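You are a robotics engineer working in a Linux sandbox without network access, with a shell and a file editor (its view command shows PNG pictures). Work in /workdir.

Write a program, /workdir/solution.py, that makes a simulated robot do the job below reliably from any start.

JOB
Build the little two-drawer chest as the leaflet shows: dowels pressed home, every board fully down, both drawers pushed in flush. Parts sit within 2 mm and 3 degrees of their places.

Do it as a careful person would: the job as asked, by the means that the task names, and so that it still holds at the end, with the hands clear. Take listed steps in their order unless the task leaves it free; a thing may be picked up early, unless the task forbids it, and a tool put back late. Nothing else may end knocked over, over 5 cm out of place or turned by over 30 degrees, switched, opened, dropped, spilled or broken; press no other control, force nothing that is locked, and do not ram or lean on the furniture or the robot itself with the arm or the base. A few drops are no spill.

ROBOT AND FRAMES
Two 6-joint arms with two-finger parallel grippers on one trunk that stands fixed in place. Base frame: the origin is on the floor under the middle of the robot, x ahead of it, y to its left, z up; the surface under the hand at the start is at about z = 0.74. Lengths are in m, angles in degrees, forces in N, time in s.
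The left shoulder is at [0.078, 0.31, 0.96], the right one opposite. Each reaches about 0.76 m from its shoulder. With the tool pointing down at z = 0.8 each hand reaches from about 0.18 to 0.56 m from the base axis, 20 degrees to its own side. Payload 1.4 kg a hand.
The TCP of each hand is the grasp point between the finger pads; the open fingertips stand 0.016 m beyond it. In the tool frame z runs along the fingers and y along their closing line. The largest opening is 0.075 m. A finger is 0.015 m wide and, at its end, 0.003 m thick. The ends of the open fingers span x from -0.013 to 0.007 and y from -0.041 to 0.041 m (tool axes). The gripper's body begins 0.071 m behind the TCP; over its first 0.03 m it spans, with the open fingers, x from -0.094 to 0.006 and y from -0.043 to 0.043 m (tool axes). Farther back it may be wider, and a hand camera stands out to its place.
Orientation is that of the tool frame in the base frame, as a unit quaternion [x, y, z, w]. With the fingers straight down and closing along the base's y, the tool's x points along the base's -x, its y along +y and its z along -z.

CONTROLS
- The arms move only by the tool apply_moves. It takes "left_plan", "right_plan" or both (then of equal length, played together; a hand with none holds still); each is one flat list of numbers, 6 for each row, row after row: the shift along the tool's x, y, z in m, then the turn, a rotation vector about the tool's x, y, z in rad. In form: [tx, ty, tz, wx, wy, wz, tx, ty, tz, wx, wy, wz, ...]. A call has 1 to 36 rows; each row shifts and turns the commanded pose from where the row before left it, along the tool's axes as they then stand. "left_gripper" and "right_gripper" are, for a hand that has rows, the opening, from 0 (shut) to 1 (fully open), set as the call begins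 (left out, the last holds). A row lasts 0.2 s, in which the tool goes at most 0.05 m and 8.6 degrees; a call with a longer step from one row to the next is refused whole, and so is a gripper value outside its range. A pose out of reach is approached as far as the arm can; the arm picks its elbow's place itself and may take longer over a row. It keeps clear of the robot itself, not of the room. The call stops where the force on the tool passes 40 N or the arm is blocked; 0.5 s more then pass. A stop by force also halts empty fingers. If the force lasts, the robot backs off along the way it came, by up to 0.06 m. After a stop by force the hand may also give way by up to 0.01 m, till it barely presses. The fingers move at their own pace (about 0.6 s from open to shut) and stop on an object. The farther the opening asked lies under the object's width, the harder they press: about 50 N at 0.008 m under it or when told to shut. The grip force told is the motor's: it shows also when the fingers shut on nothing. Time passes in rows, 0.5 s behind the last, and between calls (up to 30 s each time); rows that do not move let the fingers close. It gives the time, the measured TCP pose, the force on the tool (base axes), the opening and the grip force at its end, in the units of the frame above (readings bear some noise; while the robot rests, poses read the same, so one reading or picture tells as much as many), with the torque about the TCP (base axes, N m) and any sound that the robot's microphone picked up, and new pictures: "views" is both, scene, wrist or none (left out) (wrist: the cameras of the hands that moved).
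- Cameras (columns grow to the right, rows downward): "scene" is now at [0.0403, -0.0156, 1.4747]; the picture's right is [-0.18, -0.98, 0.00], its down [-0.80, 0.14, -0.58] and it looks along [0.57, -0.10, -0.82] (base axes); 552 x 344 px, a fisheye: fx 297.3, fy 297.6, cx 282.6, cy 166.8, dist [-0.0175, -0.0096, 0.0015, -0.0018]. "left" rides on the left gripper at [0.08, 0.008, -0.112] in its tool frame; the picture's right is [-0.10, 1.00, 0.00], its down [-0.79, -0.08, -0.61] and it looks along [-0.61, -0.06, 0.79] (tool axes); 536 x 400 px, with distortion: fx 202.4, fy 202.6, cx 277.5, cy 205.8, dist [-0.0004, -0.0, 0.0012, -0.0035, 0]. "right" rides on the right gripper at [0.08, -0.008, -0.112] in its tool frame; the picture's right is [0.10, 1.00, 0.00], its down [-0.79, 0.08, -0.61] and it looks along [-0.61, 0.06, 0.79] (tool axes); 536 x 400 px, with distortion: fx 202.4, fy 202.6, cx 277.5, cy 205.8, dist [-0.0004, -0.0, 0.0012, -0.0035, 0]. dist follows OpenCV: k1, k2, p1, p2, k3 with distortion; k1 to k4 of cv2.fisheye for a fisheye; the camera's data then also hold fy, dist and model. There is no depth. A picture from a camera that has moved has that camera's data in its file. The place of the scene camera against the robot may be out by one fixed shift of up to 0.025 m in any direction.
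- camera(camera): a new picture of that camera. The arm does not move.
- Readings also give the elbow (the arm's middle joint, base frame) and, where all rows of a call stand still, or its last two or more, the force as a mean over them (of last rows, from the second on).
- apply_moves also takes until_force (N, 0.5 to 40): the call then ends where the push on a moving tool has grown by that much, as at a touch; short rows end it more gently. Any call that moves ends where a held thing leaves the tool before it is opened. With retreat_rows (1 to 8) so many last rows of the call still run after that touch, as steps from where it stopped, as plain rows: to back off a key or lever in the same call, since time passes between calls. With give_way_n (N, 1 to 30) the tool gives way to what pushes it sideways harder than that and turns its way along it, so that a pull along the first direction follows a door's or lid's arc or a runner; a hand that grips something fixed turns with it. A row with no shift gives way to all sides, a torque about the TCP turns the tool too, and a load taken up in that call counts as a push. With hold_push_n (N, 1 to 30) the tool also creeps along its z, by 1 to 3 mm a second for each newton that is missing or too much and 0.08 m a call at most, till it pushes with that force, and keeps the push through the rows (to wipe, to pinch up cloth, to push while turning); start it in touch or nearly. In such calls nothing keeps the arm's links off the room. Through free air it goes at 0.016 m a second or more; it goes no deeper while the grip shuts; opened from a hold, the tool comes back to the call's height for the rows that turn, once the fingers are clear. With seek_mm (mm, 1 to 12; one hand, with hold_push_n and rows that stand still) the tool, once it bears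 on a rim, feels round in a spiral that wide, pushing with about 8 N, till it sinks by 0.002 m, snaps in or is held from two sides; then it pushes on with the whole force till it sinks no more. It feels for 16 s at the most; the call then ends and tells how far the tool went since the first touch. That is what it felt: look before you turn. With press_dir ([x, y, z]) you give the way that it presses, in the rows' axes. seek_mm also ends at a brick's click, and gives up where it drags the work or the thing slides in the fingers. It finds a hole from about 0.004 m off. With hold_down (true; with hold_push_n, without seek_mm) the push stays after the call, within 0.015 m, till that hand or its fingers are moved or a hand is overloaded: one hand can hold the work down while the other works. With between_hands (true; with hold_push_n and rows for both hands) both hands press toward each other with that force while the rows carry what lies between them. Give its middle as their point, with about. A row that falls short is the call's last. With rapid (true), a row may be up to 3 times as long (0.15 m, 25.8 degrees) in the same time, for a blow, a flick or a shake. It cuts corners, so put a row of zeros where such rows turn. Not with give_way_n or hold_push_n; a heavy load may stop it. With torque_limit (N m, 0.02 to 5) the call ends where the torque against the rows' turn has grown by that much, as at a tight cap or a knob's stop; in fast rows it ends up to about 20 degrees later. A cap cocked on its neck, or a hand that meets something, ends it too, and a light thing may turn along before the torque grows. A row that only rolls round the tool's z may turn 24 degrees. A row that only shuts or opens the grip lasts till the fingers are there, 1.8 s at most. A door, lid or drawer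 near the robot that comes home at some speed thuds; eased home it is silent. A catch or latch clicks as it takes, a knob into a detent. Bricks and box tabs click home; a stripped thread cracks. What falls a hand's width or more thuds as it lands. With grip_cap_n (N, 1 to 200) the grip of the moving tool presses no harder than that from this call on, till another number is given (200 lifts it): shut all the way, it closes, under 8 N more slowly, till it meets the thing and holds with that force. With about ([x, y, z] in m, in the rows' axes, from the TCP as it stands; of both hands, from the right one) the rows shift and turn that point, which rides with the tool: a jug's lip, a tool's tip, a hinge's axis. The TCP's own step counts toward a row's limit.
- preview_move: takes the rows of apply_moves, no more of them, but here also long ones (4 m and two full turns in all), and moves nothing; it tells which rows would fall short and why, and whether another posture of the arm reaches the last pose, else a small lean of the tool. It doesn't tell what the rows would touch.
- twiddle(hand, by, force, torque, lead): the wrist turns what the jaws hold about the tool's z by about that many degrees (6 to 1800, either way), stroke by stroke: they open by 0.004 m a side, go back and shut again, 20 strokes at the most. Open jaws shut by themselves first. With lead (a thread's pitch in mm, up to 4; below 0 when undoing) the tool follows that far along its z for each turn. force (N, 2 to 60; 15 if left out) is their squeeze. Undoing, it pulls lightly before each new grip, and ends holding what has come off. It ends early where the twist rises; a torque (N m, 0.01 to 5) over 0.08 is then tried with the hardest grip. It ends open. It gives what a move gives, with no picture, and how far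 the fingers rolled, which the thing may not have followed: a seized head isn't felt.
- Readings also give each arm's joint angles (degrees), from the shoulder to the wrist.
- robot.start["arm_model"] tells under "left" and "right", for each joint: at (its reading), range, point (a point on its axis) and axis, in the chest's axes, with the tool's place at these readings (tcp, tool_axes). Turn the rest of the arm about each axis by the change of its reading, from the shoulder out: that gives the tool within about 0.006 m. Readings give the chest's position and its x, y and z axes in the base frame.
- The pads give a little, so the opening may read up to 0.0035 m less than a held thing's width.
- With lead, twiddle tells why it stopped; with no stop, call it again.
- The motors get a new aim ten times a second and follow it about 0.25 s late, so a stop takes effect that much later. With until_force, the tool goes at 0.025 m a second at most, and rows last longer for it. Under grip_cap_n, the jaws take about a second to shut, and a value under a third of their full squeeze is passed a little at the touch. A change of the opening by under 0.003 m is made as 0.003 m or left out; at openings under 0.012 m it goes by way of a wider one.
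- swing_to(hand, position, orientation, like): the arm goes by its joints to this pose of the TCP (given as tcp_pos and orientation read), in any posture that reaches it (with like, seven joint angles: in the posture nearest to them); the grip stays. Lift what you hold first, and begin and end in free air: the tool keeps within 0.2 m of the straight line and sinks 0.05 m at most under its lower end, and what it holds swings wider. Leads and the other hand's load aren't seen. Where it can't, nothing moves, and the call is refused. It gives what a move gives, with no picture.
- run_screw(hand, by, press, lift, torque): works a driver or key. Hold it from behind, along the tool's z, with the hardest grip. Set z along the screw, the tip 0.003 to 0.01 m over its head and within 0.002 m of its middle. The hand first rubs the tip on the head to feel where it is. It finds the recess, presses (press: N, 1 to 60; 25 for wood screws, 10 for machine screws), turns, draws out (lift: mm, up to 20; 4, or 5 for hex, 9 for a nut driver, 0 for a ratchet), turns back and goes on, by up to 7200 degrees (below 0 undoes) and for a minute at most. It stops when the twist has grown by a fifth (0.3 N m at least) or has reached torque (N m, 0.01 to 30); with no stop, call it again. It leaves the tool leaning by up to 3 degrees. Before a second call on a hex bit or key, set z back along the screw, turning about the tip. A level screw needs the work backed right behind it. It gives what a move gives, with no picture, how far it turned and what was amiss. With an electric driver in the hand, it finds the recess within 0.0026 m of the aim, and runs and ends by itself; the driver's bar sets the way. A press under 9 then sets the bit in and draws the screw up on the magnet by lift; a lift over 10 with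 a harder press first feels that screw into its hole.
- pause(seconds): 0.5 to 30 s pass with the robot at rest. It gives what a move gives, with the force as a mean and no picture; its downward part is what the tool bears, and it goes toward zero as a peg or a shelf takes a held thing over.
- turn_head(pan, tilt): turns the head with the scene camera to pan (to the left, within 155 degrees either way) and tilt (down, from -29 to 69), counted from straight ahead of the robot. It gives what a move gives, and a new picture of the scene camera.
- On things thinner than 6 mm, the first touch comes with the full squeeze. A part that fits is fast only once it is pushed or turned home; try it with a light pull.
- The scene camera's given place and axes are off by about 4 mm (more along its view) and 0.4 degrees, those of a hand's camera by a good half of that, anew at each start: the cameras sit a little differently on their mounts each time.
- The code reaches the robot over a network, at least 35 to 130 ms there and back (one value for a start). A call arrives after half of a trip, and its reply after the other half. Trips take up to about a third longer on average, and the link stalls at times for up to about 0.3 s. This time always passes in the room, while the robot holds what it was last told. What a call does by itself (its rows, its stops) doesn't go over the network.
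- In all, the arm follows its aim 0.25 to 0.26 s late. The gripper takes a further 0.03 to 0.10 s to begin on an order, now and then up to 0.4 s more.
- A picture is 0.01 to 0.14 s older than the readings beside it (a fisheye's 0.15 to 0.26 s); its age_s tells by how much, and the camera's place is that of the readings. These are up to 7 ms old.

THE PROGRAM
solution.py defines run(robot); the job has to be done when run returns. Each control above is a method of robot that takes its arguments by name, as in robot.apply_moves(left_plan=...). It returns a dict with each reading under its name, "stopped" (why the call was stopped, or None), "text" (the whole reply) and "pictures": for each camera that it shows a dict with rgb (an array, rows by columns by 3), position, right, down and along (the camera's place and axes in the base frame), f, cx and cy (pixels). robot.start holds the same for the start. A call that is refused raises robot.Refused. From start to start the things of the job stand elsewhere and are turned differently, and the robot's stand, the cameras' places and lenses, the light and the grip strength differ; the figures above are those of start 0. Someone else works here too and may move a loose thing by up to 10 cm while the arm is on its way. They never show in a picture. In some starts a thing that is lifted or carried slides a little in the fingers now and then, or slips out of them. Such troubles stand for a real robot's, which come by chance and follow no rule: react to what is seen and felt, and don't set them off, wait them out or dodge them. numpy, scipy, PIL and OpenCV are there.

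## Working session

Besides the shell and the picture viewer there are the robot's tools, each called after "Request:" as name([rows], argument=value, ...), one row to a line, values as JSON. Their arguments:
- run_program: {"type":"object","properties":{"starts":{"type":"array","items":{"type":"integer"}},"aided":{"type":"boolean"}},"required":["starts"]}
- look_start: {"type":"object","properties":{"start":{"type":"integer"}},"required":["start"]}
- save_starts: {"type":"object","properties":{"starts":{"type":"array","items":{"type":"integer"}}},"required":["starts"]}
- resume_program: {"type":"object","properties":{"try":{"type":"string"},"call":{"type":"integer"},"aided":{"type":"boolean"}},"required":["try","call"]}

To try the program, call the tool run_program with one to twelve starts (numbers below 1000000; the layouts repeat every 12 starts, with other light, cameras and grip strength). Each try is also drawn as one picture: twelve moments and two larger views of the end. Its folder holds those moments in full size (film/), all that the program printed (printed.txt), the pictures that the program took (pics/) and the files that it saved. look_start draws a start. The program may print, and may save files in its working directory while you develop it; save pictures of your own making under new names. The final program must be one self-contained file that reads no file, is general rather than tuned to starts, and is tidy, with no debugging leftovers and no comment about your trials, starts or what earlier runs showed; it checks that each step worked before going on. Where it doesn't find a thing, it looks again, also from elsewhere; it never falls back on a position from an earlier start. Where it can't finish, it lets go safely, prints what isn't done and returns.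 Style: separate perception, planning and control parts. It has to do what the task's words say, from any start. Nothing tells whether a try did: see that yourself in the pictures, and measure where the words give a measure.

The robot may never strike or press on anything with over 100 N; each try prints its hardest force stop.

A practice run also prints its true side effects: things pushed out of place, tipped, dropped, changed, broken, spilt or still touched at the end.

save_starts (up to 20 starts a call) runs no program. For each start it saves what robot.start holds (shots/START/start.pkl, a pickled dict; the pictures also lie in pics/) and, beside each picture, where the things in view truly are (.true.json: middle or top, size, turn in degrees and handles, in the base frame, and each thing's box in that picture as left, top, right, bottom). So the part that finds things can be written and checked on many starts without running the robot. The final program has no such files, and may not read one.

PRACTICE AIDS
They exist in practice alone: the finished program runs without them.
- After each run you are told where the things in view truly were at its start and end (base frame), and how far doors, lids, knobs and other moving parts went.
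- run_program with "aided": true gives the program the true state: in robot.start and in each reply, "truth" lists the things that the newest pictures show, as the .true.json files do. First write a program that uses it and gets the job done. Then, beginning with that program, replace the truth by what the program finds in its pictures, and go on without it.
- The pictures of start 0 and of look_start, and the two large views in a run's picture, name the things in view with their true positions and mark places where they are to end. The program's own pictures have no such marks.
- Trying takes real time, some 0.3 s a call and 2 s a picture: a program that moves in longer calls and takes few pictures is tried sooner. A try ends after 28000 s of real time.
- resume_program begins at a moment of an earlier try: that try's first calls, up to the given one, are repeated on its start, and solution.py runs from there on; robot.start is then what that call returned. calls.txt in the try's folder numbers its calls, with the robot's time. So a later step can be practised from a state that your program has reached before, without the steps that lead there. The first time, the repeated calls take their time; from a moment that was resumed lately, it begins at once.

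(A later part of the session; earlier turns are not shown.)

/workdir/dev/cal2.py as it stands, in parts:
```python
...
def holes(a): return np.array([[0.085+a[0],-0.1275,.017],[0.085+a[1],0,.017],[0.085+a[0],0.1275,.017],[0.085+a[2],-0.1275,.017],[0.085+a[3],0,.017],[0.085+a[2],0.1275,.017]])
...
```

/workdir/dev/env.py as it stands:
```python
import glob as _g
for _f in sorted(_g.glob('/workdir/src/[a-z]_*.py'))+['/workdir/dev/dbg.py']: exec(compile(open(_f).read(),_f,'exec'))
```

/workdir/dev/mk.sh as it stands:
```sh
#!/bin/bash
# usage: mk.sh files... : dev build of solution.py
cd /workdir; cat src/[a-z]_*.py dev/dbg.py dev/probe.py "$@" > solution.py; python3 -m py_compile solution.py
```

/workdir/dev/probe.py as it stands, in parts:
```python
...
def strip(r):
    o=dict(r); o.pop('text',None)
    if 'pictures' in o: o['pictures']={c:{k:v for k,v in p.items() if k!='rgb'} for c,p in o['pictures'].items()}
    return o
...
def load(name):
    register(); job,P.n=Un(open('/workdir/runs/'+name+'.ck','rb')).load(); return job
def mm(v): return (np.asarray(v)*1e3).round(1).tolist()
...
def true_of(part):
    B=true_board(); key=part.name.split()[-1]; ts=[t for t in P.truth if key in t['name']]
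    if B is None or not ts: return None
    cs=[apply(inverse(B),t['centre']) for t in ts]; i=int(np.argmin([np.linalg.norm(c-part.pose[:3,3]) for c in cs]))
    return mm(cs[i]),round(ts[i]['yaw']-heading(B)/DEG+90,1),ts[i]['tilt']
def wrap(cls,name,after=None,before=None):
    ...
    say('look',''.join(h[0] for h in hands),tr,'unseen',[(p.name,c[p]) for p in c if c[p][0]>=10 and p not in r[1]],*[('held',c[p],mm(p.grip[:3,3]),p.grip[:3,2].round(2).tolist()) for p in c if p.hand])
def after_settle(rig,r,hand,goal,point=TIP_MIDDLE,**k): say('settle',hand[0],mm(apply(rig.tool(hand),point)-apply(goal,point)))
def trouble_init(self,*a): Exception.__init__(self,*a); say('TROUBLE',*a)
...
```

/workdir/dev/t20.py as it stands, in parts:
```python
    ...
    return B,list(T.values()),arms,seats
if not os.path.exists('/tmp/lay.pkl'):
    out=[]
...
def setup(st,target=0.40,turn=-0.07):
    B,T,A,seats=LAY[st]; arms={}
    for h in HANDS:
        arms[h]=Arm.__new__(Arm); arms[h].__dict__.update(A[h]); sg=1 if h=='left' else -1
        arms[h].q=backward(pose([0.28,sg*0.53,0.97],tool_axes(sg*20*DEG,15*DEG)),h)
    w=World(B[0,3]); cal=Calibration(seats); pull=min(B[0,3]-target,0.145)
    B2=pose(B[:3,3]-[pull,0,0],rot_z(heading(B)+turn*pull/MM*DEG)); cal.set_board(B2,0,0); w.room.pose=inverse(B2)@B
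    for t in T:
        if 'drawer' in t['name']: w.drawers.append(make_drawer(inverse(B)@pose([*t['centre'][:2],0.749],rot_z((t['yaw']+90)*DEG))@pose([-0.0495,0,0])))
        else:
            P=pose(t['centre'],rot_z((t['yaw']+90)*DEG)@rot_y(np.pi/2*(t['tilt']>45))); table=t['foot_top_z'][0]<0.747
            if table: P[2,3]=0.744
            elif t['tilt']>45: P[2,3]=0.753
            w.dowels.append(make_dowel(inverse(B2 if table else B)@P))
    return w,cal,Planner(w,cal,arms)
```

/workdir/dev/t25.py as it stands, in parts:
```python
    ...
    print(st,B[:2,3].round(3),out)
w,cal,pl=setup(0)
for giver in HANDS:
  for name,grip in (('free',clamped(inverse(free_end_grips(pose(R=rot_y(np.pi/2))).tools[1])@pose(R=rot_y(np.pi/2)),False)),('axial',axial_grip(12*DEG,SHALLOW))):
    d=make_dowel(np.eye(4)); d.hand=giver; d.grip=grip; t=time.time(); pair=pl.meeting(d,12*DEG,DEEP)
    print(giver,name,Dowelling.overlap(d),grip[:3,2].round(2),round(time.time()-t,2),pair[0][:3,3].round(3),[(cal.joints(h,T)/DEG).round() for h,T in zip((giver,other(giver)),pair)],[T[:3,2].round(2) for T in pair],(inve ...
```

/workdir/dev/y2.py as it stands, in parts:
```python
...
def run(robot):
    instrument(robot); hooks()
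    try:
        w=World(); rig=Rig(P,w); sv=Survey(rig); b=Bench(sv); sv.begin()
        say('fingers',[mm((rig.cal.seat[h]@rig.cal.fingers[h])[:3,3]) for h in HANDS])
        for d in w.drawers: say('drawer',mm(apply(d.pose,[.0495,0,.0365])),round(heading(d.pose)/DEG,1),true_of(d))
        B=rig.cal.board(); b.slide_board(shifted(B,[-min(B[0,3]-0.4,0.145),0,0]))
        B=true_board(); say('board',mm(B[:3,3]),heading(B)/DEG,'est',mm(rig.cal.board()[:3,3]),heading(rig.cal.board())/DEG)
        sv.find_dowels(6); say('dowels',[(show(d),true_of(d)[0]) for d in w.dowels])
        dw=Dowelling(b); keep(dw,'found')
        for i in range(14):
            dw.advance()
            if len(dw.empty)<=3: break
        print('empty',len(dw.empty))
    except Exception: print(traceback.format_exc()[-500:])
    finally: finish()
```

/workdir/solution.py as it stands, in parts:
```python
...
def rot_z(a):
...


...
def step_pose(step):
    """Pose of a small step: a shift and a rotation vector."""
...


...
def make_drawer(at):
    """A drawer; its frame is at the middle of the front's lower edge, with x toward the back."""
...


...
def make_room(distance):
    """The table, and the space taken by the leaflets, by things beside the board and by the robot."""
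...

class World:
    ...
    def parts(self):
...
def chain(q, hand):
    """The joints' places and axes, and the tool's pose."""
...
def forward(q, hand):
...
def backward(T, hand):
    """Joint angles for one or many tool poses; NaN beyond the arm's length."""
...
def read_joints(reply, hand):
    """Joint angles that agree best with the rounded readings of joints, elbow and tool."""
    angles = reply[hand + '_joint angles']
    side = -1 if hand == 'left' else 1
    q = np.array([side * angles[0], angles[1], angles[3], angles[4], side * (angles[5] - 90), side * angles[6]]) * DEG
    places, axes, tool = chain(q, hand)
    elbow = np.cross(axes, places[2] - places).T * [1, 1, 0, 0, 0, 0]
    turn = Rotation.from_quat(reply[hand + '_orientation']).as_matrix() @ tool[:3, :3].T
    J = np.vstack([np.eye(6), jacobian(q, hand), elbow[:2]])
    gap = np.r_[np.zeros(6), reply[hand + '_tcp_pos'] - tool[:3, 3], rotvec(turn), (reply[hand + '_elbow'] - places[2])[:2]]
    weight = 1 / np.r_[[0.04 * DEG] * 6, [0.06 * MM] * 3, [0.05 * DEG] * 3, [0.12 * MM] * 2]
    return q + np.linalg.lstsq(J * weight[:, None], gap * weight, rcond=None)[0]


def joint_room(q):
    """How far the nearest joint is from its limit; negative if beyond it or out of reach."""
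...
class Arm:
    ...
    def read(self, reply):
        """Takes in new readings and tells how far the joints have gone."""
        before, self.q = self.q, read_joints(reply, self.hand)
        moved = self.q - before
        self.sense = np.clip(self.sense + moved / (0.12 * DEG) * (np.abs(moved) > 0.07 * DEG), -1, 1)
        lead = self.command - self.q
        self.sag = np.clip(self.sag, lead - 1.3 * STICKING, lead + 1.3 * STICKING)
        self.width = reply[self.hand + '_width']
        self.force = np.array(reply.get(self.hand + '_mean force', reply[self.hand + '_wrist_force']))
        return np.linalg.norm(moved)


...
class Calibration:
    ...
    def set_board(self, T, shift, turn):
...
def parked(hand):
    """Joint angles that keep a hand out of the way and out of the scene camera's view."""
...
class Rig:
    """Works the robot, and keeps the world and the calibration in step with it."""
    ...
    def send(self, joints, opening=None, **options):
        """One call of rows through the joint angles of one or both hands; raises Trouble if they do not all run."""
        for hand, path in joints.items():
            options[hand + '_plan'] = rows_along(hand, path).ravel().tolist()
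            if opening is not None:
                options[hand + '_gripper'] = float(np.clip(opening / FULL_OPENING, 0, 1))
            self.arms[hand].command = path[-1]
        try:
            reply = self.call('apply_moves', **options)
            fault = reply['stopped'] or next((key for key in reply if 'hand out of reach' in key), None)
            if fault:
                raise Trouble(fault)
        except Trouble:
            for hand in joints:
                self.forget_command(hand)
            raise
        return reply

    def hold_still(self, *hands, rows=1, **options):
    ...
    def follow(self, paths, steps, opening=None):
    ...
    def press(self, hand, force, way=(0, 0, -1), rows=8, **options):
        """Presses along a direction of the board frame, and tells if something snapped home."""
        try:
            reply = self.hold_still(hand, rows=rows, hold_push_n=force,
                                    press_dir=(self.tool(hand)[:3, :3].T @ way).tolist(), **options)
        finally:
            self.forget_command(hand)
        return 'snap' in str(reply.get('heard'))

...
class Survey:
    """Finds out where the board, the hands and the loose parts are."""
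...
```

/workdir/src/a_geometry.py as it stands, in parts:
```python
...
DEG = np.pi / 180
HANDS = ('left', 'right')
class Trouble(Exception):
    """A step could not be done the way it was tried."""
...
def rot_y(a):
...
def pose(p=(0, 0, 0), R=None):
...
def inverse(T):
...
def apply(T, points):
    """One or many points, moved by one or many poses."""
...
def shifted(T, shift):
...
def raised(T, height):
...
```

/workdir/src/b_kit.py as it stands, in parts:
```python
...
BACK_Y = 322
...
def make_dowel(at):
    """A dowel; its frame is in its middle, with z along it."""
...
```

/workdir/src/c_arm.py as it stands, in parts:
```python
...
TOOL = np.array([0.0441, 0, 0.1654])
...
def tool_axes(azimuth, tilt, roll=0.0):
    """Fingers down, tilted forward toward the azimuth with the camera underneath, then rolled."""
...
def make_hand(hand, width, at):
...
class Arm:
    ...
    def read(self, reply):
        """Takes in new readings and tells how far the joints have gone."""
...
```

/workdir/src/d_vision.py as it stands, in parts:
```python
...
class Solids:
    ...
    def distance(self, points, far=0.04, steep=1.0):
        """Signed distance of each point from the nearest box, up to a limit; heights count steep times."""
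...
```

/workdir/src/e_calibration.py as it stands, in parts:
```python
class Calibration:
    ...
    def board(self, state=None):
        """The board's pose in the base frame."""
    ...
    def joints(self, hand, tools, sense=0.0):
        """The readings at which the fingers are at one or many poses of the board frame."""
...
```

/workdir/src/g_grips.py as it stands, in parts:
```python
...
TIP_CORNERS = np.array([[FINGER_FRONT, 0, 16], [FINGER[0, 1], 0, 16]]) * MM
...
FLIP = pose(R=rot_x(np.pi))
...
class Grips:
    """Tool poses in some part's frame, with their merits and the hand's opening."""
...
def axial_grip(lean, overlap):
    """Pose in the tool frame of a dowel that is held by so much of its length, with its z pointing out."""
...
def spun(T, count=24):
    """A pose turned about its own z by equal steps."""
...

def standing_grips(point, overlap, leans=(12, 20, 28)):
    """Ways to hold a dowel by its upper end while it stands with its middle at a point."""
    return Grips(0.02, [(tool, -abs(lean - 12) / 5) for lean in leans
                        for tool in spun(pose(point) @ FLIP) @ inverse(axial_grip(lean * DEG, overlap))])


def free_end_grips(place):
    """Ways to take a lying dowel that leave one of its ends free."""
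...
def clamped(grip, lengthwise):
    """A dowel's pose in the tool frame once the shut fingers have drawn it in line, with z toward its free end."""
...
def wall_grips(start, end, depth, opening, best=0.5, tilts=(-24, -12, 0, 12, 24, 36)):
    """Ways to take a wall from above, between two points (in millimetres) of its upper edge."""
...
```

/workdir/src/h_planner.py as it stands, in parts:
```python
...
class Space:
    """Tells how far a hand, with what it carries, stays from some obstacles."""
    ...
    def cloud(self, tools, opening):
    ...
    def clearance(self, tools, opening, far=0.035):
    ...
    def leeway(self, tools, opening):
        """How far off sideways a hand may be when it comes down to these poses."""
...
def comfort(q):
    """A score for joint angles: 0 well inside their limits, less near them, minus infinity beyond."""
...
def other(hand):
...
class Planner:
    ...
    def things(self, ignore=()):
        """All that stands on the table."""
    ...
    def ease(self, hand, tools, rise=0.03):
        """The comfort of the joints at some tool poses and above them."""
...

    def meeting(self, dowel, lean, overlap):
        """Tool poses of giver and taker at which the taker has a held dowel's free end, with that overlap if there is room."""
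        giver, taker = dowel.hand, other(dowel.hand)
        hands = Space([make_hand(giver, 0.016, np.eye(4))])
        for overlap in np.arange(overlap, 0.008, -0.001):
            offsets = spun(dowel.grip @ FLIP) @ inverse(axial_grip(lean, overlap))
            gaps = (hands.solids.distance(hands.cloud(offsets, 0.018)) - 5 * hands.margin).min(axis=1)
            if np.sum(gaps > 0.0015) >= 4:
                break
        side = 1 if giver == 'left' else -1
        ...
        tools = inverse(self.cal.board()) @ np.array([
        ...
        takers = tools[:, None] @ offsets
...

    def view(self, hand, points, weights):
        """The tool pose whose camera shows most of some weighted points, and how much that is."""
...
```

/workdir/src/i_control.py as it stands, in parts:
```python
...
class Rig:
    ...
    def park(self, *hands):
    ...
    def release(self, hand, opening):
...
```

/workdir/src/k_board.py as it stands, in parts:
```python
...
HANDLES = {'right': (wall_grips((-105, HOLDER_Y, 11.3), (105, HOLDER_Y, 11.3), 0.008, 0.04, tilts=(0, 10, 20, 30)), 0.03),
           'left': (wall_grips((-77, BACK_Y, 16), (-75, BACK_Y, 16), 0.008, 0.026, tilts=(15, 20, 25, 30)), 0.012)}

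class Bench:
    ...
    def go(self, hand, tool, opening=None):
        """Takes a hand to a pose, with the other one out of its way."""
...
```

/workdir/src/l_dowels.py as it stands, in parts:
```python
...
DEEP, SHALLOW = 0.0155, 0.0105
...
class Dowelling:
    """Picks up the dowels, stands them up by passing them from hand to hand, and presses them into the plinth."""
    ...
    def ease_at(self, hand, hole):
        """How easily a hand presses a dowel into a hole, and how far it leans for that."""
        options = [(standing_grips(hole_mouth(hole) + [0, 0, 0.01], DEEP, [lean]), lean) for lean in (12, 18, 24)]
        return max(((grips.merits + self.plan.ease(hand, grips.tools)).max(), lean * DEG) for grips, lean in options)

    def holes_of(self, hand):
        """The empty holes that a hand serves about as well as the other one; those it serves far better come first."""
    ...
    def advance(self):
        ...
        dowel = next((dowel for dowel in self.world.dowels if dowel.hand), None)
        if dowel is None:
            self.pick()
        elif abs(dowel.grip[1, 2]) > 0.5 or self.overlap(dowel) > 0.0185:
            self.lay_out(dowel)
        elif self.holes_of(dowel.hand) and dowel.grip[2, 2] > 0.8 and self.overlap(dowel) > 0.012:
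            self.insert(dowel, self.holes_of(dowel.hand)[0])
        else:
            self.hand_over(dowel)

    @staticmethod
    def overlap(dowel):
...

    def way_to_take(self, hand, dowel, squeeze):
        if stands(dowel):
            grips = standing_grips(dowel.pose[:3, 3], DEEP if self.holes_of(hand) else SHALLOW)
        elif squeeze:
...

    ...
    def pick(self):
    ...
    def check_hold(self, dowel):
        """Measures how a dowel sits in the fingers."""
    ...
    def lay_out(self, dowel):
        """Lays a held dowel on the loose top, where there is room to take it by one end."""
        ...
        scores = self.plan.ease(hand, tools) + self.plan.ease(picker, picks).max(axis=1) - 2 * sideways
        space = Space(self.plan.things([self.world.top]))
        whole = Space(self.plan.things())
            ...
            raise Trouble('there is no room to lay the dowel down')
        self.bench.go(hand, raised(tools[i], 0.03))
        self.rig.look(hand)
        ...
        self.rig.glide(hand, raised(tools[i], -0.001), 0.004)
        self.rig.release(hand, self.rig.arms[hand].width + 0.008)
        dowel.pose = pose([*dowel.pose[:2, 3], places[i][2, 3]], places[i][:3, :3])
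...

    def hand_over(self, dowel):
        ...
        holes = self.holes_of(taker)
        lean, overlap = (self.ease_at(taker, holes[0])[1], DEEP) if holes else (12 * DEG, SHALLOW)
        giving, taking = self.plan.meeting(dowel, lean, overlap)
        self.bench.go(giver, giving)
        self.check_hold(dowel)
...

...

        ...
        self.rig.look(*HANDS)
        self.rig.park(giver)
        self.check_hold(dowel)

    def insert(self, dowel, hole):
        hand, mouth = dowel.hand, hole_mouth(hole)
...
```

```bash
cd /workdir; cat > dev/ed.py <<'EOF'
def sub(f,a,b):
    f='/workdir/'+f; s=open(f).read(); assert a in s,(f,a); open(f,'w').write(s.replace(a,b,1))
def cut(f,a,b,new):
    f='/workdir/'+f; s=open(f).read(); i=s.index(a); j=s.index(b,i) if b else len(s); open(f,'w').write(s[:i]+new+s[j:])
import glob as _g
for _f in _g.glob('/workdir/src/[a-z]_*.py'): globals()[_f.split('/')[-1][0].upper()]='src/'+_f.split('/')[-1]
EOF
python3 - <<'EOF'
exec(open('/workdir/dev/ed.py').read())
cut(H,'    def meeting(','    def view(','''    def meeting(self, dowel, leans, overlap):
        """Poses of giver and taker for passing a held dowel, and the taker's lean; the overlap shrinks if it must."""
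        giver, taker = dowel.hand, other(dowel.hand)
        hands, space = Space([make_hand(giver, 0.016, np.eye(4))]), Space(self.things())
        for overlap in np.arange(overlap, 0.008, -0.001):
            offsets = np.vstack([spun(dowel.grip @ FLIP) @ inverse(axial_grip(lean, overlap)) for lean in leans])
            gaps = (hands.solids.distance(hands.cloud(offsets, 0.018)) - 5 * hands.margin).min(axis=1)
            if np.sum(gaps > 0.0015) >= 4:
                break
        side = 1 if giver == 'left' else -1
        low, high = np.array([[0.32, -0.15, 0.86, -110, -10, -110], [0.5, 0.15, 1.06, 10, 100, 110]])
        draws = self.random.uniform(low, high, (3000, 6))
        for width in (0.08, 0.03, 0):
            tools = inverse(self.cal.board()) @ np.array([
                pose(d[:3], tool_axes(side * d[3] * DEG, d[4] * DEG, d[5] * DEG)) for d in draws])[:, None]
            takers = tools @ offsets
            scores = np.where(gaps > 0, 400 * np.minimum(gaps, 0.003), -np.inf) - 8 * tools[..., 2, 3]
            scores += comfort(self.cal.joints(taker, shifted(takers, 0.05 * (tools @ dowel.grip)[..., :3, 2])))
            for hand, T in ((giver, tools), (taker, takers)):
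                q, camera = self.cal.joints(hand, T), T @ inverse(self.cal.fingers[hand])
                scores += comfort(q) - np.nan_to_num(np.abs(q[..., 4]) + 0.3 * np.abs(q[..., 5]))
                scores += np.minimum(-camera[..., 2, 2], 0.4) + 60 * np.minimum(camera[..., 2, 3] - 0.13, 0)
            parents = draws[np.argsort(-scores.max(axis=1))[:30]]
            draws = np.clip(np.repeat(parents, 25, axis=0) + self.random.normal(size=(750, 6)) * width * (high - low), low, high)
        for flat in np.argsort(-scores, axis=None)[:2000:5]:
            i, j = np.unravel_index(flat, scores.shape)
            if np.isfinite(scores[i, j]) and space.clearance(np.array([tools[i, 0], takers[i, j]]), 0.02, 0.06).min() > 0.025:
                return tools[i, 0], takers[i, j], leans[j * len(leans) // len(offsets)]
        raise Trouble('the hands find no place to meet')

''')
sub(L,'''        lean, overlap = (self.ease_at(taker, holes[0])[1], DEEP) if holes else (12 * DEG, SHALLOW)
        giving, taking = self.plan.meeting(dowel, lean, overlap)
''','''        leans, overlap = ([self.ease_at(taker, holes[0])[1]], DEEP) if holes else ([50 * DEG, 75 * DEG], SHALLOW)
        giving, taking, lean = self.plan.meeting(dowel, leans, overlap)
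''')
sub(L,"standing_grips(dowel.pose[:3, 3], DEEP if self.holes_of(hand) else SHALLOW)","standing_grips(dowel.pose[:3, 3], *((DEEP, (12, 20, 28)) if self.holes_of(hand) else (SHALLOW, (36, 28))))")
sub(G,"def standing_grips(point, overlap, leans=(12, 20, 28)):","def standing_grips(point, overlap, leans):")
sub(G,'''    """Ways to hold a dowel by its upper end while it stands with its middle at a point."""
    return Grips(0.02, [(tool, -abs(lean - 12) / 5) for lean in leans''','''    """Ways to hold a dowel by its upper end while it stands with its middle at a point; the first lean is the best."""
    return Grips(0.02, [(tool, -abs(lean - leans[0]) / 5) for lean in leans''')
sub(L,"[lean]), lean) for lean in (12, 18, 24)]\n        return max(((grips.merits + self.plan.ease(hand, grips.tools)).max(), lean * DEG)","[lean]), lean) for lean in (12, 18, 24)]\n        return max((self.plan.ease(hand, grips.tools).max() - (lean - 12) / 5, lean * DEG)")
sub(K,"wall_grips((-77, BACK_Y, 16), (-75, BACK_Y, 16), 0.008, 0.026, tilts=(15, 20, 25, 30))","wall_grips((-75, BACK_Y, 16), (-74, BACK_Y, 16), 0.007, 0.024, tilts=(12, 16, 20))")
s=open('/workdir/dev/t25.py').read(); i=s.index('w,cal,pl=setup(0)')
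open('/workdir/dev/t25.py','w').write(s[:s.index('for st')]+'''w,cal,pl=setup(0)
for giver in HANDS:
  for name,grip in (('free',clamped(inverse(free_end_grips(pose(R=rot_y(np.pi/2))).tools[1])@pose(R=rot_y(np.pi/2)),False)),('axial',axial_grip(36*DEG,SHALLOW)),('ax12',axial_grip(12*DEG,SHALLOW)),('mid',axial_grip(60*DEG,SHALLOW))):
   for leans,ov in (([12*DEG],DEEP),([50*DEG,75*DEG],SHALLOW)):
    d=make_dowel(np.eye(4)); d.hand=giver; d.grip=grip; t=time.time()
    try: *pair,lean=pl.meeting(d,leans,ov)
    except Trouble: print(giver,name,'none'); continue
    print(giver[0],name,round(Dowelling.overlap(d),4),round(lean/DEG),round(time.time()-t,2),pair[0][:3,3].round(2),*[(cal.joints(h,T)/DEG).round() for h,T in zip((giver,other(giver)),pair)])
''')
EOF
python3 dev/t25.py; dev/mk.sh dev/y2.py
```

```text
l free 0.011 12 0.22 [0.01 0.14 0.13] [-17.  37.  78.  69.   2. -55.] [ 59.  43. 123. -62.   9. -98.]
l free 0.011 75 0.35 [0.04 0.12 0.11] [-22.  45.  68.  65.   2.  -0.] [ 55.  39. 111. -27.   1. -91.]
l axial 0.009 12 0.19 [0.09 0.   0.13] [-18.  45. 121. -59.  40. -99.] [ 14.  57. 107. -68. -61.  93.]
l axial 0.009 75 0.31 [ 0.09 -0.04  0.11] [-30.  39. 124. -49.   8. -97.] [ 16.  37.  97.  21. -26.  97.]
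l ax12 0.009 12 0.19 [-0.05 -0.03  0.27] [-24.  18. 133. -56.  60. -98.] [ 16.   7. 146. -59. -56.  97.]
l ax12 0.009 75 0.32 [0.01 0.   0.12] [-34.  25. 144. -53.  -1. -92.] [ 19.  51.  78.  45. -46.  70.]
l mid 0.0095 12 0.19 [0.07 0.1  0.16] [ -2.  34. 120. -29.  62. -78.] [ 38.  39. 124. -63.  -5.  96.]
left mid none
r free 0.011 12 0.2 [ 0.1  -0.15  0.16] [14. 44. 61. 68. -3. 67.] [-41.  47. 112. -60.  -2. -96.]
r free 0.011 75 0.35 [ 0.02 -0.13  0.11] [26. 42. 74. 64.  0.  5.] [-56.  35. 120. -34.  -0.  89.]
r axial 0.009 12 0.19 [ 0.01 -0.06  0.22] [ 13.  26. 129. -47. -65.  94.] [-29.  18. 141. -62.  27. -91.]
r axial 0.009 75 0.32 [0.08 0.01 0.11] [ 34.  35. 123. -41.   3.  97.] [-13.  52.  70.  52.  35. -85.]
r ax12 0.009 12 0.19 [0.08 0.08 0.16] [ 26.  68.  78. -62. -67.  96.] [ -1.  42. 127. -68.  62. -94.]
r ax12 0.009 75 0.34 [ 0.03 -0.01  0.11] [ 43.  27. 137. -44.  -3. -92.] [-15.  58.  72.  46.  56. -56.]
r mid 0.0095 12 0.19 [-0.02 -0.15  0.17] [  1.  21. 150. -56. -59.  88.] [-46.  29. 136. -63.   3. -93.]
right mid none
```

```bash
cd /workdir; python3 - <<'EOF'
exec(open('/workdir/dev/ed.py').read())
sub(H,"np.minimum(-camera[..., 2, 2], 0.4) + 60 * np.minimum(camera[..., 2, 3] - 0.13, 0)","np.minimum(-camera[..., 2, 2], 0.4)\n                scores += 60 * np.minimum(np.minimum(camera[..., 2, 3], apply(T, -TOOL)[..., 2] - 0.03) - 0.13, 0)")
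EOF
dev/mk.sh dev/y2.py
```

```text
(no output)
```

Request:
run_program(starts=[34,42,27], aided=true)

```text
start 34: the program ran to its end; ended at 73 s after 28 calls; force stops 0; side effects: none; picture: runs/021_start34/film.png
truly, at the start (base frame, m): chest plinth middle [0.585, -0.05, 0.757], turned -90.0 degrees; chest side middle [0.5, 0.229, 0.791], turned -90.0 degrees; chest partition middle [0.493, 0.135, 0.791], turned -90.0 degrees; chest side middle [0.5, 0.182, 0.791], turned -90.0 degrees; hardboard back middle [0.5, 0.272, 0.786], turned 0.0 degrees; chest top middle [0.4, -0.05, 0.794], turned -90.0 degrees; trinket drawer middle [0.397, -0.354, 0.785], turned -157.0 degrees; trinket drawer middle [0.687, -0.346, 0.785], turned -104.0 degrees; fluted dowel middle [0.416, -0.201, 0.753], turned -71.0 degrees; fluted dowel middle [0.44, -0.228, 0.767], turned -90.0 degrees; fluted dowel middle [0.498, -0.277, 0.753], turned -57.0 degrees; fluted dowel middle [0.557, -0.292, 0.753], turned -79.0 degrees; fluted dowel middle [0.707, -0.133, 0.744], turned -21.0 degrees; purple t-shirt middle [0.529, 0.457, 0.773], its own corners (two of the hem, then the upper outer ends) [[0.551, 0.401, 0.741], [0.504, 0.451, 0.741], [0.54, 0.563, 0.744], [0.565, 0.485, 0.741]], the middle of its top edge [0.559, 0.47, 0.802], 18% lying open; blue work board middle [0.5, -0.05, 0.757], turned -90.0 degrees; folded teal t-shirt middle [0.51, -0.583, 0.771], turned -89.0 degrees
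truly, at the end (base frame, m): chest plinth middle [0.585, -0.05, 0.757], turned -90.0 degrees; chest side middle [0.5, 0.229, 0.791], turned -90.0 degrees; chest partition middle [0.493, 0.135, 0.791], turned -90.0 degrees; chest side middle [0.5, 0.182, 0.791], turned -90.0 degrees; hardboard back middle [0.5, 0.272, 0.786], turned 0.0 degrees; chest top middle [0.4, -0.05, 0.794], turned -90.0 degrees; trinket drawer middle [0.397, -0.354, 0.785], turned -157.0 degrees; trinket drawer middle [0.687, -0.346, 0.785], turned -104.0 degrees; fluted dowel middle [0.416, -0.201, 0.753], turned -71.0 degrees; fluted dowel middle [0.44, -0.228, 0.767], turned -90.0 degrees; fluted dowel middle [0.557, -0.292, 0.753], turned -79.0 degrees; fluted dowel middle [0.707, -0.133, 0.744], turned -21.0 degrees; purple t-shirt middle [0.529, 0.457, 0.773], its own corners (two of the hem, then the upper outer ends) [[0.551, 0.401, 0.741], [0.504, 0.451, 0.741], [0.54, 0.563, 0.744], [0.565, 0.485, 0.741]], the middle of its top edge [0.559, 0.47, 0.802], 18% lying open; folded teal t-shirt middle [0.51, -0.583, 0.771], turned -89.0 degrees; folded teal t-shirt middle [0.518, -0.578, 0.75], turned -91.0 degrees; blue work board middle [0.5, -0.05, 0.757], turned -90.0 degrees
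d, lambda: choice.tool, 0.014, within=0.0012)
    ~~~~~~~~~~~~^^^^^^^^^^^^^^^^^^^^^^^^^^^^^^^^^^^^^^^^^^^^^^^^^
  File "solution.py", line 1711, in line_up
    self.rig.settle(hand, shifted(aim(), gap * way), point, within, way=way)
    ~~~~~~~~~~~~~~~^^^^^^^^^^^^^^^^^^^^^^^^^^^^^^^^^^^^^^^^^^^^^^^^^^^^^^^^^
  File "solution.py", line 2050, in g
    if after: after(self,r,*a,**k)
              ~~~~~^^^^^^^^^^^^^^^
TypeError: after_settle() takes from 4 to 5 positional arguments but 6 were given

calls 28 t 73.4 cpu 5

start 42: the program ran to its end; ended at 74 s after 28 calls; force stops 0; side effects: none; picture: runs/021_start42/film.png
truly, at the start (base frame, m): chest plinth middle [0.588, -0.048, 0.757], turned -92.0 degrees; chest side middle [0.512, 0.234, 0.791], turned -92.0 degrees; chest partition middle [0.503, 0.14, 0.791], turned -92.0 degrees; chest side middle [0.511, 0.187, 0.791], turned -92.0 degrees; hardboard back middle [0.514, 0.277, 0.786], turned -2.0 degrees; chest top middle [0.403, -0.041, 0.794], turned -92.0 degrees; trinket drawer middle [0.401, -0.335, 0.785], turned -156.0 degrees; trinket drawer middle [0.58, -0.328, 0.785], turned -92.0 degrees; fluted dowel middle [0.42, -0.194, 0.753], turned 112.0 degrees; fluted dowel middle [0.537, -0.196, 0.753], turned 50.0 degrees; fluted dowel middle [0.682, -0.267, 0.75], turned -33.0 degrees; purple t-shirt middle [0.529, 0.457, 0.773], its own corners (two of the hem, then the upper outer ends) [[0.551, 0.401, 0.741], [0.504, 0.451, 0.741], [0.54, 0.563, 0.744], [0.565, 0.485, 0.741]], the middle of its top edge [0.559, 0.47, 0.802], 18% lying open; blue work board middle [0.503, -0.045, 0.757], turned -92.0 degrees
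truly, at the end (base frame, m): chest plinth middle [0.588, -0.048, 0.757], turned -92.0 degrees; chest side middle [0.512, 0.234, 0.791], turned -92.0 degrees; chest partition middle [0.503, 0.14, 0.791], turned -92.0 degrees; chest side middle [0.511, 0.187, 0.791], turned -92.0 degrees; hardboard back middle [0.514, 0.277, 0.786], turned -2.0 degrees; chest top middle [0.403, -0.041, 0.794], turned -92.0 degrees; trinket drawer middle [0.401, -0.335, 0.785], turned -156.0 degrees; trinket drawer middle [0.58, -0.328, 0.785], turned -92.0 degrees; fluted dowel middle [0.487, -0.152, 0.753], turned 4.0 degrees; fluted dowel middle [0.42, -0.194, 0.753], turned 112.0 degrees; fluted dowel middle [0.537, -0.196, 0.753], turned 50.0 degrees; fluted dowel middle [0.682, -0.267, 0.75], turned -33.0 degrees; purple t-shirt middle [0.529, 0.457, 0.773], its own corners (two of the hem, then the upper outer ends) [[0.551, 0.401, 0.741], [0.504, 0.451, 0.741], [0.54, 0.563, 0.744], [0.565, 0.485, 0.741]], the middle of its top edge [0.559, 0.47, 0.802], 18% lying open; folded teal t-shirt middle [0.51, -0.583, 0.771], turned -89.0 degrees; folded teal t-shirt middle [0.518, -0.578, 0.75], turned -91.0 degrees; blue work board middle [0.503, -0.045, 0.757], turned -92.0 degrees
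d, lambda: choice.tool, 0.014, within=0.0012)
    ~~~~~~~~~~~~^^^^^^^^^^^^^^^^^^^^^^^^^^^^^^^^^^^^^^^^^^^^^^^^^
  File "solution.py", line 1711, in line_up
    self.rig.settle(hand, shifted(aim(), gap * way), point, within, way=way)
    ~~~~~~~~~~~~~~~^^^^^^^^^^^^^^^^^^^^^^^^^^^^^^^^^^^^^^^^^^^^^^^^^^^^^^^^^
  File "solution.py", line 2050, in g
    if after: after(self,r,*a,**k)
              ~~~~~^^^^^^^^^^^^^^^
TypeError: after_settle() takes from 4 to 5 positional arguments but 6 were given

calls 28 t 73.7 cpu 5

start 27: the program ran to its end; ended at 73 s after 29 calls; force stops 0; side effects: none; picture: runs/021_start27/film.png
truly, at the start (base frame, m): chest plinth middle [0.6, 0.041, 0.757], turned -90.0 degrees; chest side middle [0.516, 0.32, 0.791], turned -90.0 degrees; chest partition middle [0.509, 0.226, 0.791], turned -90.0 degrees; chest side middle [0.516, 0.273, 0.791], turned -90.0 degrees; hardboard back middle [0.516, 0.363, 0.786], turned 0.0 degrees; chest top middle [0.415, 0.041, 0.794], turned -90.0 degrees; trinket drawer middle [0.447, -0.275, 0.785], turned -91.0 degrees; trinket drawer middle [0.601, -0.239, 0.785], turned -90.0 degrees; fluted dowel middle [0.508, -0.168, 0.753], turned -148.0 degrees; fluted dowel middle [0.691, -0.105, 0.753], turned 167.0 degrees; fluted dowel middle [0.457, -0.179, 0.753], turned -43.0 degrees; fluted dowel middle [0.396, -0.113, 0.753], turned 98.0 degrees; blue work board middle [0.515, 0.041, 0.757], turned -90.0 degrees
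truly, at the end (base frame, m): chest plinth middle [0.6, 0.041, 0.757], turned -90.0 degrees; chest side middle [0.516, 0.32, 0.791], turned -90.0 degrees; chest partition middle [0.509, 0.226, 0.791], turned -90.0 degrees; chest side middle [0.516, 0.273, 0.791], turned -90.0 degrees; hardboard back middle [0.516, 0.363, 0.786], turned 0.0 degrees; chest top middle [0.415, 0.041, 0.794], turned -90.0 degrees; trinket drawer middle [0.447, -0.275, 0.785], turned -91.0 degrees; trinket drawer middle [0.601, -0.239, 0.785], turned -90.0 degrees; fluted dowel middle [0.691, -0.105, 0.753], turned 167.0 degrees; fluted dowel middle [0.648, -0.139, 0.753], turned 43.0 degrees; purple t-shirt middle [0.529, 0.558, 0.773], its own corners (two of the hem, then the upper outer ends) [[0.551, 0.501, 0.741], [0.504, 0.551, 0.741], [0.539, 0.663, 0.744], [0.565, 0.586, 0.741]], the middle of its top edge [0.559, 0.57, 0.802], 18% lying open; folded teal t-shirt middle [0.51, -0.483, 0.771], turned -89.0 degrees; folded teal t-shirt middle [0.519, -0.478, 0.75], turned -91.0 degrees; blue work board middle [0.515, 0.041, 0.757], turned -90.0 degrees
d, lambda: choice.tool, 0.014, within=0.0012)
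    ~~~~~~~~~~~~^^^^^^^^^^^^^^^^^^^^^^^^^^^^^^^^^^^^^^^^^^^^^^^^^
  File "solution.py", line 1711, in line_up
    self.rig.settle(hand, shifted(aim(), gap * way), point, within, way=way)
    ~~~~~~~~~~~~~~~^^^^^^^^^^^^^^^^^^^^^^^^^^^^^^^^^^^^^^^^^^^^^^^^^^^^^^^^^
  File "solution.py", line 2050, in g
    if after: after(self,r,*a,**k)
              ~~~~~^^^^^^^^^^^^^^^
TypeError: after_settle() takes from 4 to 5 positional arguments but 6 were given

calls 29 t 73.2 cpu 5
```

```bash
cd /workdir; sed -i 's/def after_settle(rig,r,hand,goal,point=TIP_MIDDLE,\*\*k)/def after_settle(rig,r,hand,goal,point=TIP_MIDDLE,*a,**k)/' dev/probe.py
cat > dev/mock.py <<'EOF'
# usage: python3 dev/mock.py layouts... : runs solution.py (dev build) against a kinematic stand-in
import sys,os,pickle
exec(compile(open('/workdir/solution.py').read(),'/workdir/solution.py','exec'))
LAY=pickle.load(open('/tmp/lay.pkl','rb'))
class Mock:
    class Refused(Exception): pass
    def __init__(s,st):
        s.B,s.T,A,s.seats=LAY[st]; s.q={h:A[h]['q'] for h in HANDS}; s.w={h:0.075 for h in HANDS}; s.t=0; s.shut=0.006
        s.start=s.reply(); s.start['pictures']={h:s.pic(h) for h in HANDS}
    def pic(s,h):
        T=forward(s.q[h],h)@s.seats[h]
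        return dict(rgb=np.zeros((400,536,3),np.uint8),f=202,cx=277,cy=205,position=T[:3,3],right=T[:3,0],down=T[:3,1],along=T[:3,2])
    def reply(s):
        r={'t':s.t,'stopped':None,'truth':[]}
        for h in HANDS:
            pl,_,T=chain(s.q[h],h); q=s.q[h]/DEG; sd=-1 if h=='left' else 1
            r.update({h+'_tcp_pos':T[:3,3],h+'_orientation':Rotation.from_matrix(T[:3,:3]).as_quat(),h+'_elbow':pl[2],h+'_width':s.w[h],h+'_wrist_force':[0,0,0],
              h+'_joint angles':[sd*q[0],q[1],0,q[2],q[3],sd*q[4]+90,sd*q[5]]})
        return r
    def apply_moves(s,**k):
        out={}
        for h in HANDS:
            if h+'_plan' in k:
                rows=np.reshape(k[h+'_plan'],(-1,6)); T=forward(s.q[h],h)
                assert 1<=len(rows)<=36 and np.all(np.isfinite(rows)),rows
                if np.linalg.norm(rows[:,:3],axis=1).max()>0.05 or np.linalg.norm(rows[:,3:],axis=1).max()>8.6*DEG: raise s.Refused('long row')
                if 'hold_push_n' in k: rows=np.vstack([rows,np.r_[np.array(k['press_dir'])*0.012,0,0,0]]); out['heard']='snap'
                for row in rows:
                    T=T@step_pose(row); q=backward(T,h)
                    if joint_room(q)<-2*DEG: out[h+' hand out of reach']=str(q/DEG); break
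                    s.q[h]=q
                if h+'_gripper' in k: s.w[h]=k[h+'_gripper']*0.075 or s.shut
        s.t+=0.2*len(rows)+0.6; return {**s.reply(),**out}
    def swing_to(s,**k): s.t+=0.8; return s.reply()
    def pause(s,seconds): s.t+=seconds; return s.reply()
def m_begin(sv):
    r=P.robot; w=sv.world; sv.cal.set_board(r.B,0,0); w.room=make_room(r.B[0,3])
    sv.rig.follow({h:np.linspace(sv.rig.arms[h].q,parked(h),8)[1:] for h in HANDS},0.04)
    for t in r.T:
        if 'drawer' in t['name']: w.drawers.append(make_drawer(inverse(r.B)@pose([*t['centre'][:2],0.749],rot_z((t['yaw']+90)*DEG))@pose([-0.0495,0,0])))
def m_find(sv,*a,**k):
    r=P.robot
    for t in r.T:
        if 'dowel' in t['name'] and not t.get('given'):
            t['given']=1; T=pose(t['centre'],rot_z((t['yaw']+90)*DEG)@rot_y(np.pi/2*(t['tilt']>45))); table=t['foot_top_z'][0]<0.747
            T[2,3]=0.744 if table else 0.753 if t['tilt']>45 else T[2,3]
            sv.world.dowels.append(make_dowel(inverse(sv.cal.board() if table else r.B)@T))
def m_look(rig,*hands):
    rig.hold_still(*hands); return [],rig.world.parts()
def m_grip(b,hand,*widths): P.robot.shut=widths[0]-0.002
after_look=lambda *a:None
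Survey.begin=m_begin; Survey.find_dowels=m_find; Survey.add_dowels=lambda *a:None; Rig.look=m_look; wrap(Bench,'grip',before=m_grip)
if os.path.exists('/workdir/dev/mock2.py'): exec(open('/workdir/dev/mock2.py').read())
keep=lambda *a:None
for st in map(int,sys.argv[1:]):
    sys.stdout.flush()
    if os.fork()==0:
        os.makedirs(f'/tmp/mock{st}',exist_ok=True); os.chdir(f'/tmp/mock{st}'); os.system('rm -f log.txt'); print('layout',st,end=': ')
        run(Mock(st)); sys.stdout.flush(); os._exit(0)
    os.wait()
EOF
sed -i 's/for i in range(14):/for i in range(40):/; s/if len(dw.empty)<=3: break/if len(dw.empty)<=int(os.environ.get("LEFT",3)): break/' dev/y2.py; dev/mk.sh dev/y2.py; LEFT=0 python3 dev/mock.py 3 6 10
```

```text
layout 3: Traceback (most recent call last):
  File "/workdir/solution.py", line 2081, in run
    B=true_board(); say('board',mm(B[:3,3]),heading(B)/DEG,'est',mm(rig.cal.board()[:3,3]),heading(rig.cal.board())/DEG)
                                   ~^^^^^^
TypeError: 'NoneType' object is not subscriptable

calls 29 t 49.799999999999976 cpu 0
layout 6: Traceback (most recent call last):
  File "/workdir/solution.py", line 2081, in run
    B=true_board(); say('board',mm(B[:3,3]),heading(B)/DEG,'est',mm(rig.cal.board()[:3,3]),heading(rig.cal.board())/DEG)
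                                   ~^^^^^^
TypeError: 'NoneType' object is not subscriptable

calls 28 t 49.19999999999999 cpu 0
layout 10: Traceback (most recent call last):
  File "/workdir/solution.py", line 2081, in run
    B=true_board(); say('board',mm(B[:3,3]),heading(B)/DEG,'est',mm(rig.cal.board()[:3,3]),heading(rig.cal.board())/DEG)
                                   ~^^^^^^
TypeError: 'NoneType' object is not subscriptable

calls 28 t 47.39999999999998 cpu 0
```

```bash
cd /workdir; sed -i "s/^keep=lambda \*a:None/keep=lambda *a:None; true_board=lambda:P.robot.B/" dev/mock.py;  LEFT=0 python3 dev/mock.py 3 6 10 | grep -v '^ *[~^]*$'; grep -v "settle\|fingers" /tmp/mock3/log.txt | cut -c1-150 | tail -32
```

```text
layout 3: Traceback (most recent call last):
  File "/workdir/solution.py", line 2082, in run
    sv.find_dowels(6); say('dowels',[(show(d),true_of(d)[0]) for d in w.dowels])
TypeError: 'NoneType' object is not subscriptable
calls 29 t 49.799999999999976 cpu 0
layout 6: Traceback (most recent call last):
  File "/workdir/solution.py", line 2082, in run
    sv.find_dowels(6); say('dowels',[(show(d),true_of(d)[0]) for d in w.dowels])
TypeError: 'NoneType' object is not subscriptable
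calls 28 t 49.19999999999999 cpu 0
layout 10: Traceback (most recent call last):
  File "/workdir/solution.py", line 2082, in run
    sv.find_dowels(6); say('dowels',[(show(d),true_of(d)[0]) for d in w.dowels])
TypeError: 'NoneType' object is not subscriptable
calls 28 t 47.39999999999998 cpu 0
[1 2s] drawer [-68.0, -316.0, 36.5] -1.0 None
[1 2s] drawer [86.0, -280.0, 36.5] 0.0 None
[29 50s] board [515.0, 41.0, 749.0] 0.0 est [399.1, 42.6, 749.0] 0.2087956951258417
```

```bash
cd /workdir; sed -i "s/if B is None or not ts: return None/if B is None or not ts: return None,/" dev/probe.py; dev/mk.sh dev/y2.py;  LEFT=0 python3 dev/mock.py 3 6 10 | grep -v '^ *[~^]*$'; grep -v "settle\|fingers" /tmp/mock3/log.txt | cut -c1-150 | tail -32
```

```text
layout 3: rkdir/solution.py", line 1814, in advance
    self.hand_over(dowel)
  File "/workdir/solution.py", line 2049, in g
    r=f(self,*a,**k)
  File "/workdir/solution.py", line 1923, in hand_over
    giving, taking, lean = self.plan.meeting(dowel, leans, overlap)
  File "/workdir/solution.py", line 1316, in meeting
    raise Trouble('the hands find no place to meet')
Trouble: the hands find no place to meet
calls 103 t 167.60000000000016 cpu 2
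layout 6: Traceback (most recent call last):
  File "/workdir/solution.py", line 2085, in run
    dw.advance()
  File "/workdir/solution.py", line 1810, in advance
    self.lay_out(dowel)
  File "/workdir/solution.py", line 2049, in g
    r=f(self,*a,**k)
  File "/workdir/solution.py", line 1908, in lay_out
    raise Trouble('there is no room to lay the dowel down')
Trouble: there is no room to lay the dowel down
calls 49 t 77.99999999999999 cpu 1
layout 10: Traceback (most recent call last):
  File "/workdir/solution.py", line 2085, in run
    dw.advance()
  File "/workdir/solution.py", line 1810, in advance
    self.lay_out(dowel)
  File "/workdir/solution.py", line 2049, in g
    r=f(self,*a,**k)
  File "/workdir/solution.py", line 1908, in lay_out
    raise Trouble('there is no room to lay the dowel down')
Trouble: there is no room to lay the dowel down
calls 229 t 352.2 cpu 4
[1 2s] drawer [-68.0, -316.0, 36.5] -1.0 (None,)
[1 2s] drawer [86.0, -280.0, 36.5] 0.0 (None,)
[29 50s] board [515.0, 41.0, 749.0] 0.0 est [399.1, 42.6, 749.0] 0.2087956951258417
[29 50s] dowels [([-7.0, -209.0, 4.0], None), ([176.0, -146.0, 4.0], None), ([-58.0, -220.0, 4.0], None), ([-119.0, -154.0, 4.0], None), ([133.0, -180
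[29 50s] == pick
[29 50s] chosen [-58.0, -220.0, 4.0] (None,) right -1.5 
[40 66s] == hand_over ('right', [8.2, 0.0, 8.7], [0.96, 0.0, -0.27], 12.5)
[69 116s] == insert ('left', [1.1, 0.0, 15.7], [0.22, 0.0, 0.98], 15.0) (43, 127.5)
[87 145s]   ! {'heard': 'snap'}
[87 145s] press l (22,) True [0 0 0] [[42.2, 126.3, 12.4]]
[92 151s] == pick
[92 151s] chosen [-7.0, -209.0, 4.0] (None,) left -0.8 squeeze
[103 168s] == hand_over ('left', [3.6, 0.0, 8.9], [0.86, -0.0, -0.5], 18.0)
[103 168s] TROUBLE the hands find no place to meet
```

```bash
cd /workdir; python3 - <<'EOF'
exec(open('/workdir/dev/ed.py').read())
cut(L,"        if dowel is None:\n            self.pick()","    @staticmethod",'''        if dowel is None:
            return self.pick()
        holes, overlap = self.holes_of(dowel.hand), self.overlap(dowel)
        if holes and dowel.grip[2, 2] > 0.8 and 0.0115 < overlap < 0.019:
            self.insert(dowel, holes[0])
        elif abs(dowel.grip[1, 2]) > 0.5 or overlap > 0.016 or not self.hand_over(dowel):
            self.lay_out(dowel)

''')
sub(L,'''        giving, taking, lean = self.plan.meeting(dowel, leans, overlap)
''','''        meeting = self.plan.meeting(dowel, leans, overlap)
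        if meeting is None:
            return False
        giving, taking, lean = meeting
''')
sub(L,'''        self.rig.park(giver)
        self.check_hold(dowel)
''','''        self.rig.park(giver)
        self.check_hold(dowel)
        return True
''')
sub(H,"        raise Trouble('the hands find no place to meet')\n","        return None\n")
cut(L,"        space = Space(self.plan.things([self.world.top]))","        self.bench.go(hand, raised(tools[i], 0.03))",'''        tools[:, 2, 3] += np.maximum(places[0][2, 3] - 0.004 - apply(tools, TIP_CORNERS)[..., 2].min(axis=1), 0)
        space, opening = Space(self.plan.things()), self.rig.arms[hand].width + 0.01
        i = next((i for i in np.argsort(-scores)[:80] if np.isfinite(scores[i])
                  and space.leeway(raised(tools[i], 0.005), opening) > 0.006), None)
        if i is None:
            raise Trouble('there is no room to lay the dowel down')
''')
sub(L,"self.rig.release(hand, self.rig.arms[hand].width + 0.008)","self.rig.release(hand, opening)")
EOF
dev/mk.sh dev/y2.py;  LEFT=0 python3 dev/mock.py 0 1 2 3 4 5 6 7 8 9 10 11 | grep -v '^ *[~^]*$' | grep "layout\|Trouble:\|Error\|calls\|empty" | cut -c1-80; grep -v "settle\|fingers\|snap" /tmp/mock3/log.txt | cut -c1-150 | tail -22
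```

```text
layout 0: Traceback (most recent call last):
Trouble: there is no room to lay the dowel down
calls 224 t 371.3999999999999 cpu 6
layout 1: Traceback (most recent call last):
Trouble: there is no room to lay the dowel down
calls 152 t 244.60000000000034 cpu 4
layout 2: Traceback (most recent call last):
Trouble: no loose dowel can be taken
calls 367 t 593.7999999999988 cpu 7
layout 3: empty 0
calls 581 t 950.5999999999932 cpu 11
layout 4: Traceback (most recent call last):
Trouble: no loose dowel can be taken
calls 498 t 837.1999999999949 cpu 11
layout 5: Traceback (most recent call last):
Trouble: there is no room to lay the dowel down
calls 94 t 146.40000000000018 cpu 2
layout 6: Traceback (most recent call last):
Trouble: there is no room to lay the dowel down
calls 49 t 77.99999999999999 cpu 1
layout 7: empty 0
calls 637 t 1051.999999999995 cpu 13
layout 8: olution.py", line 1462, in travel
Trouble: the left hand finds no free way
calls 214 t 339.20000000000005 cpu 5
layout 9: llow({h:np.linspace(sv.rig.arms[h].q,parked(h),8)[1:] for h in HANDS},
Trouble: left hand out of reach
calls 1 t 3.4000000000000004 cpu 0
layout 10: Traceback (most recent call last):
Trouble: there is no room to lay the dowel down
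calls 229 t 352.2 cpu 4
layout 11: Traceback (most recent call last):
Trouble: no loose dowel can be taken
calls 449 t 734.1999999999975 cpu 9
[296 476s] == lay_out ('right', [4.4, 0.0, 8.7], [0.98, 0.0, -0.19], 16.5)
[304 494s] == pick
[304 494s] chosen [-89.7, 60.7, 44.0] (None,) left -0.2 
[326 533s] == hand_over ('left', [9.0, 0.0, 9.0], [0.99, 0.0, -0.14], 12.0)
[354 582s] == insert ('right', [0.7, 0.0, 16.0], [0.21, 0.0, 0.98], 15.0) (43, -127.5)
[372 610s] press r (22,) True [0 0 0] [[43.4, -129.2, 12.7]]
[377 616s] == pick
[377 616s] chosen [0.0, -24.0, 4.0] (None,) left -0.8 squeeze
[399 653s] == lay_out ('left', [-6.8, 0.0, 9.2], [-0.97, -0.0, 0.25], 20.0)
[406 665s] == pick
[406 665s] chosen [-88.7, -29.8, 44.0] (None,) left -0.2 
[427 693s] == hand_over ('left', [10.9, 0.0, 8.1], [0.99, -0.0, -0.15], 10.0)
[456 741s] == insert ('right', [1.5, -0.0, 15.8], [0.22, -0.0, 0.98], 15.0) (43, 0)
[474 770s] press r (22,) True [0 0 0] [[42.7, -0.6, 13.3]]
[479 775s] == pick
[479 775s] chosen [-119.0, -154.0, 4.0] (None,) left -2.1 squeeze
[501 815s] == lay_out ('left', [-6.1, -0.0, 10.4], [-1.0, -0.0, -0.07], 20.5)
[508 830s] == pick
[508 830s] chosen [-118.9, -89.7, 44.0] (None,) right -0.2 
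[530 869s] == hand_over ('right', [10.0, -0.0, 9.3], [1.0, -0.0, 0.0], 11.0)
[558 917s] == insert ('left', [0.8, -0.0, 15.9], [0.21, -0.0, 0.98], 15.0) (115, 0)
[576 945s] press l (22,) True [0 0 0] [[114.7, 0.7, 13.4]]
```

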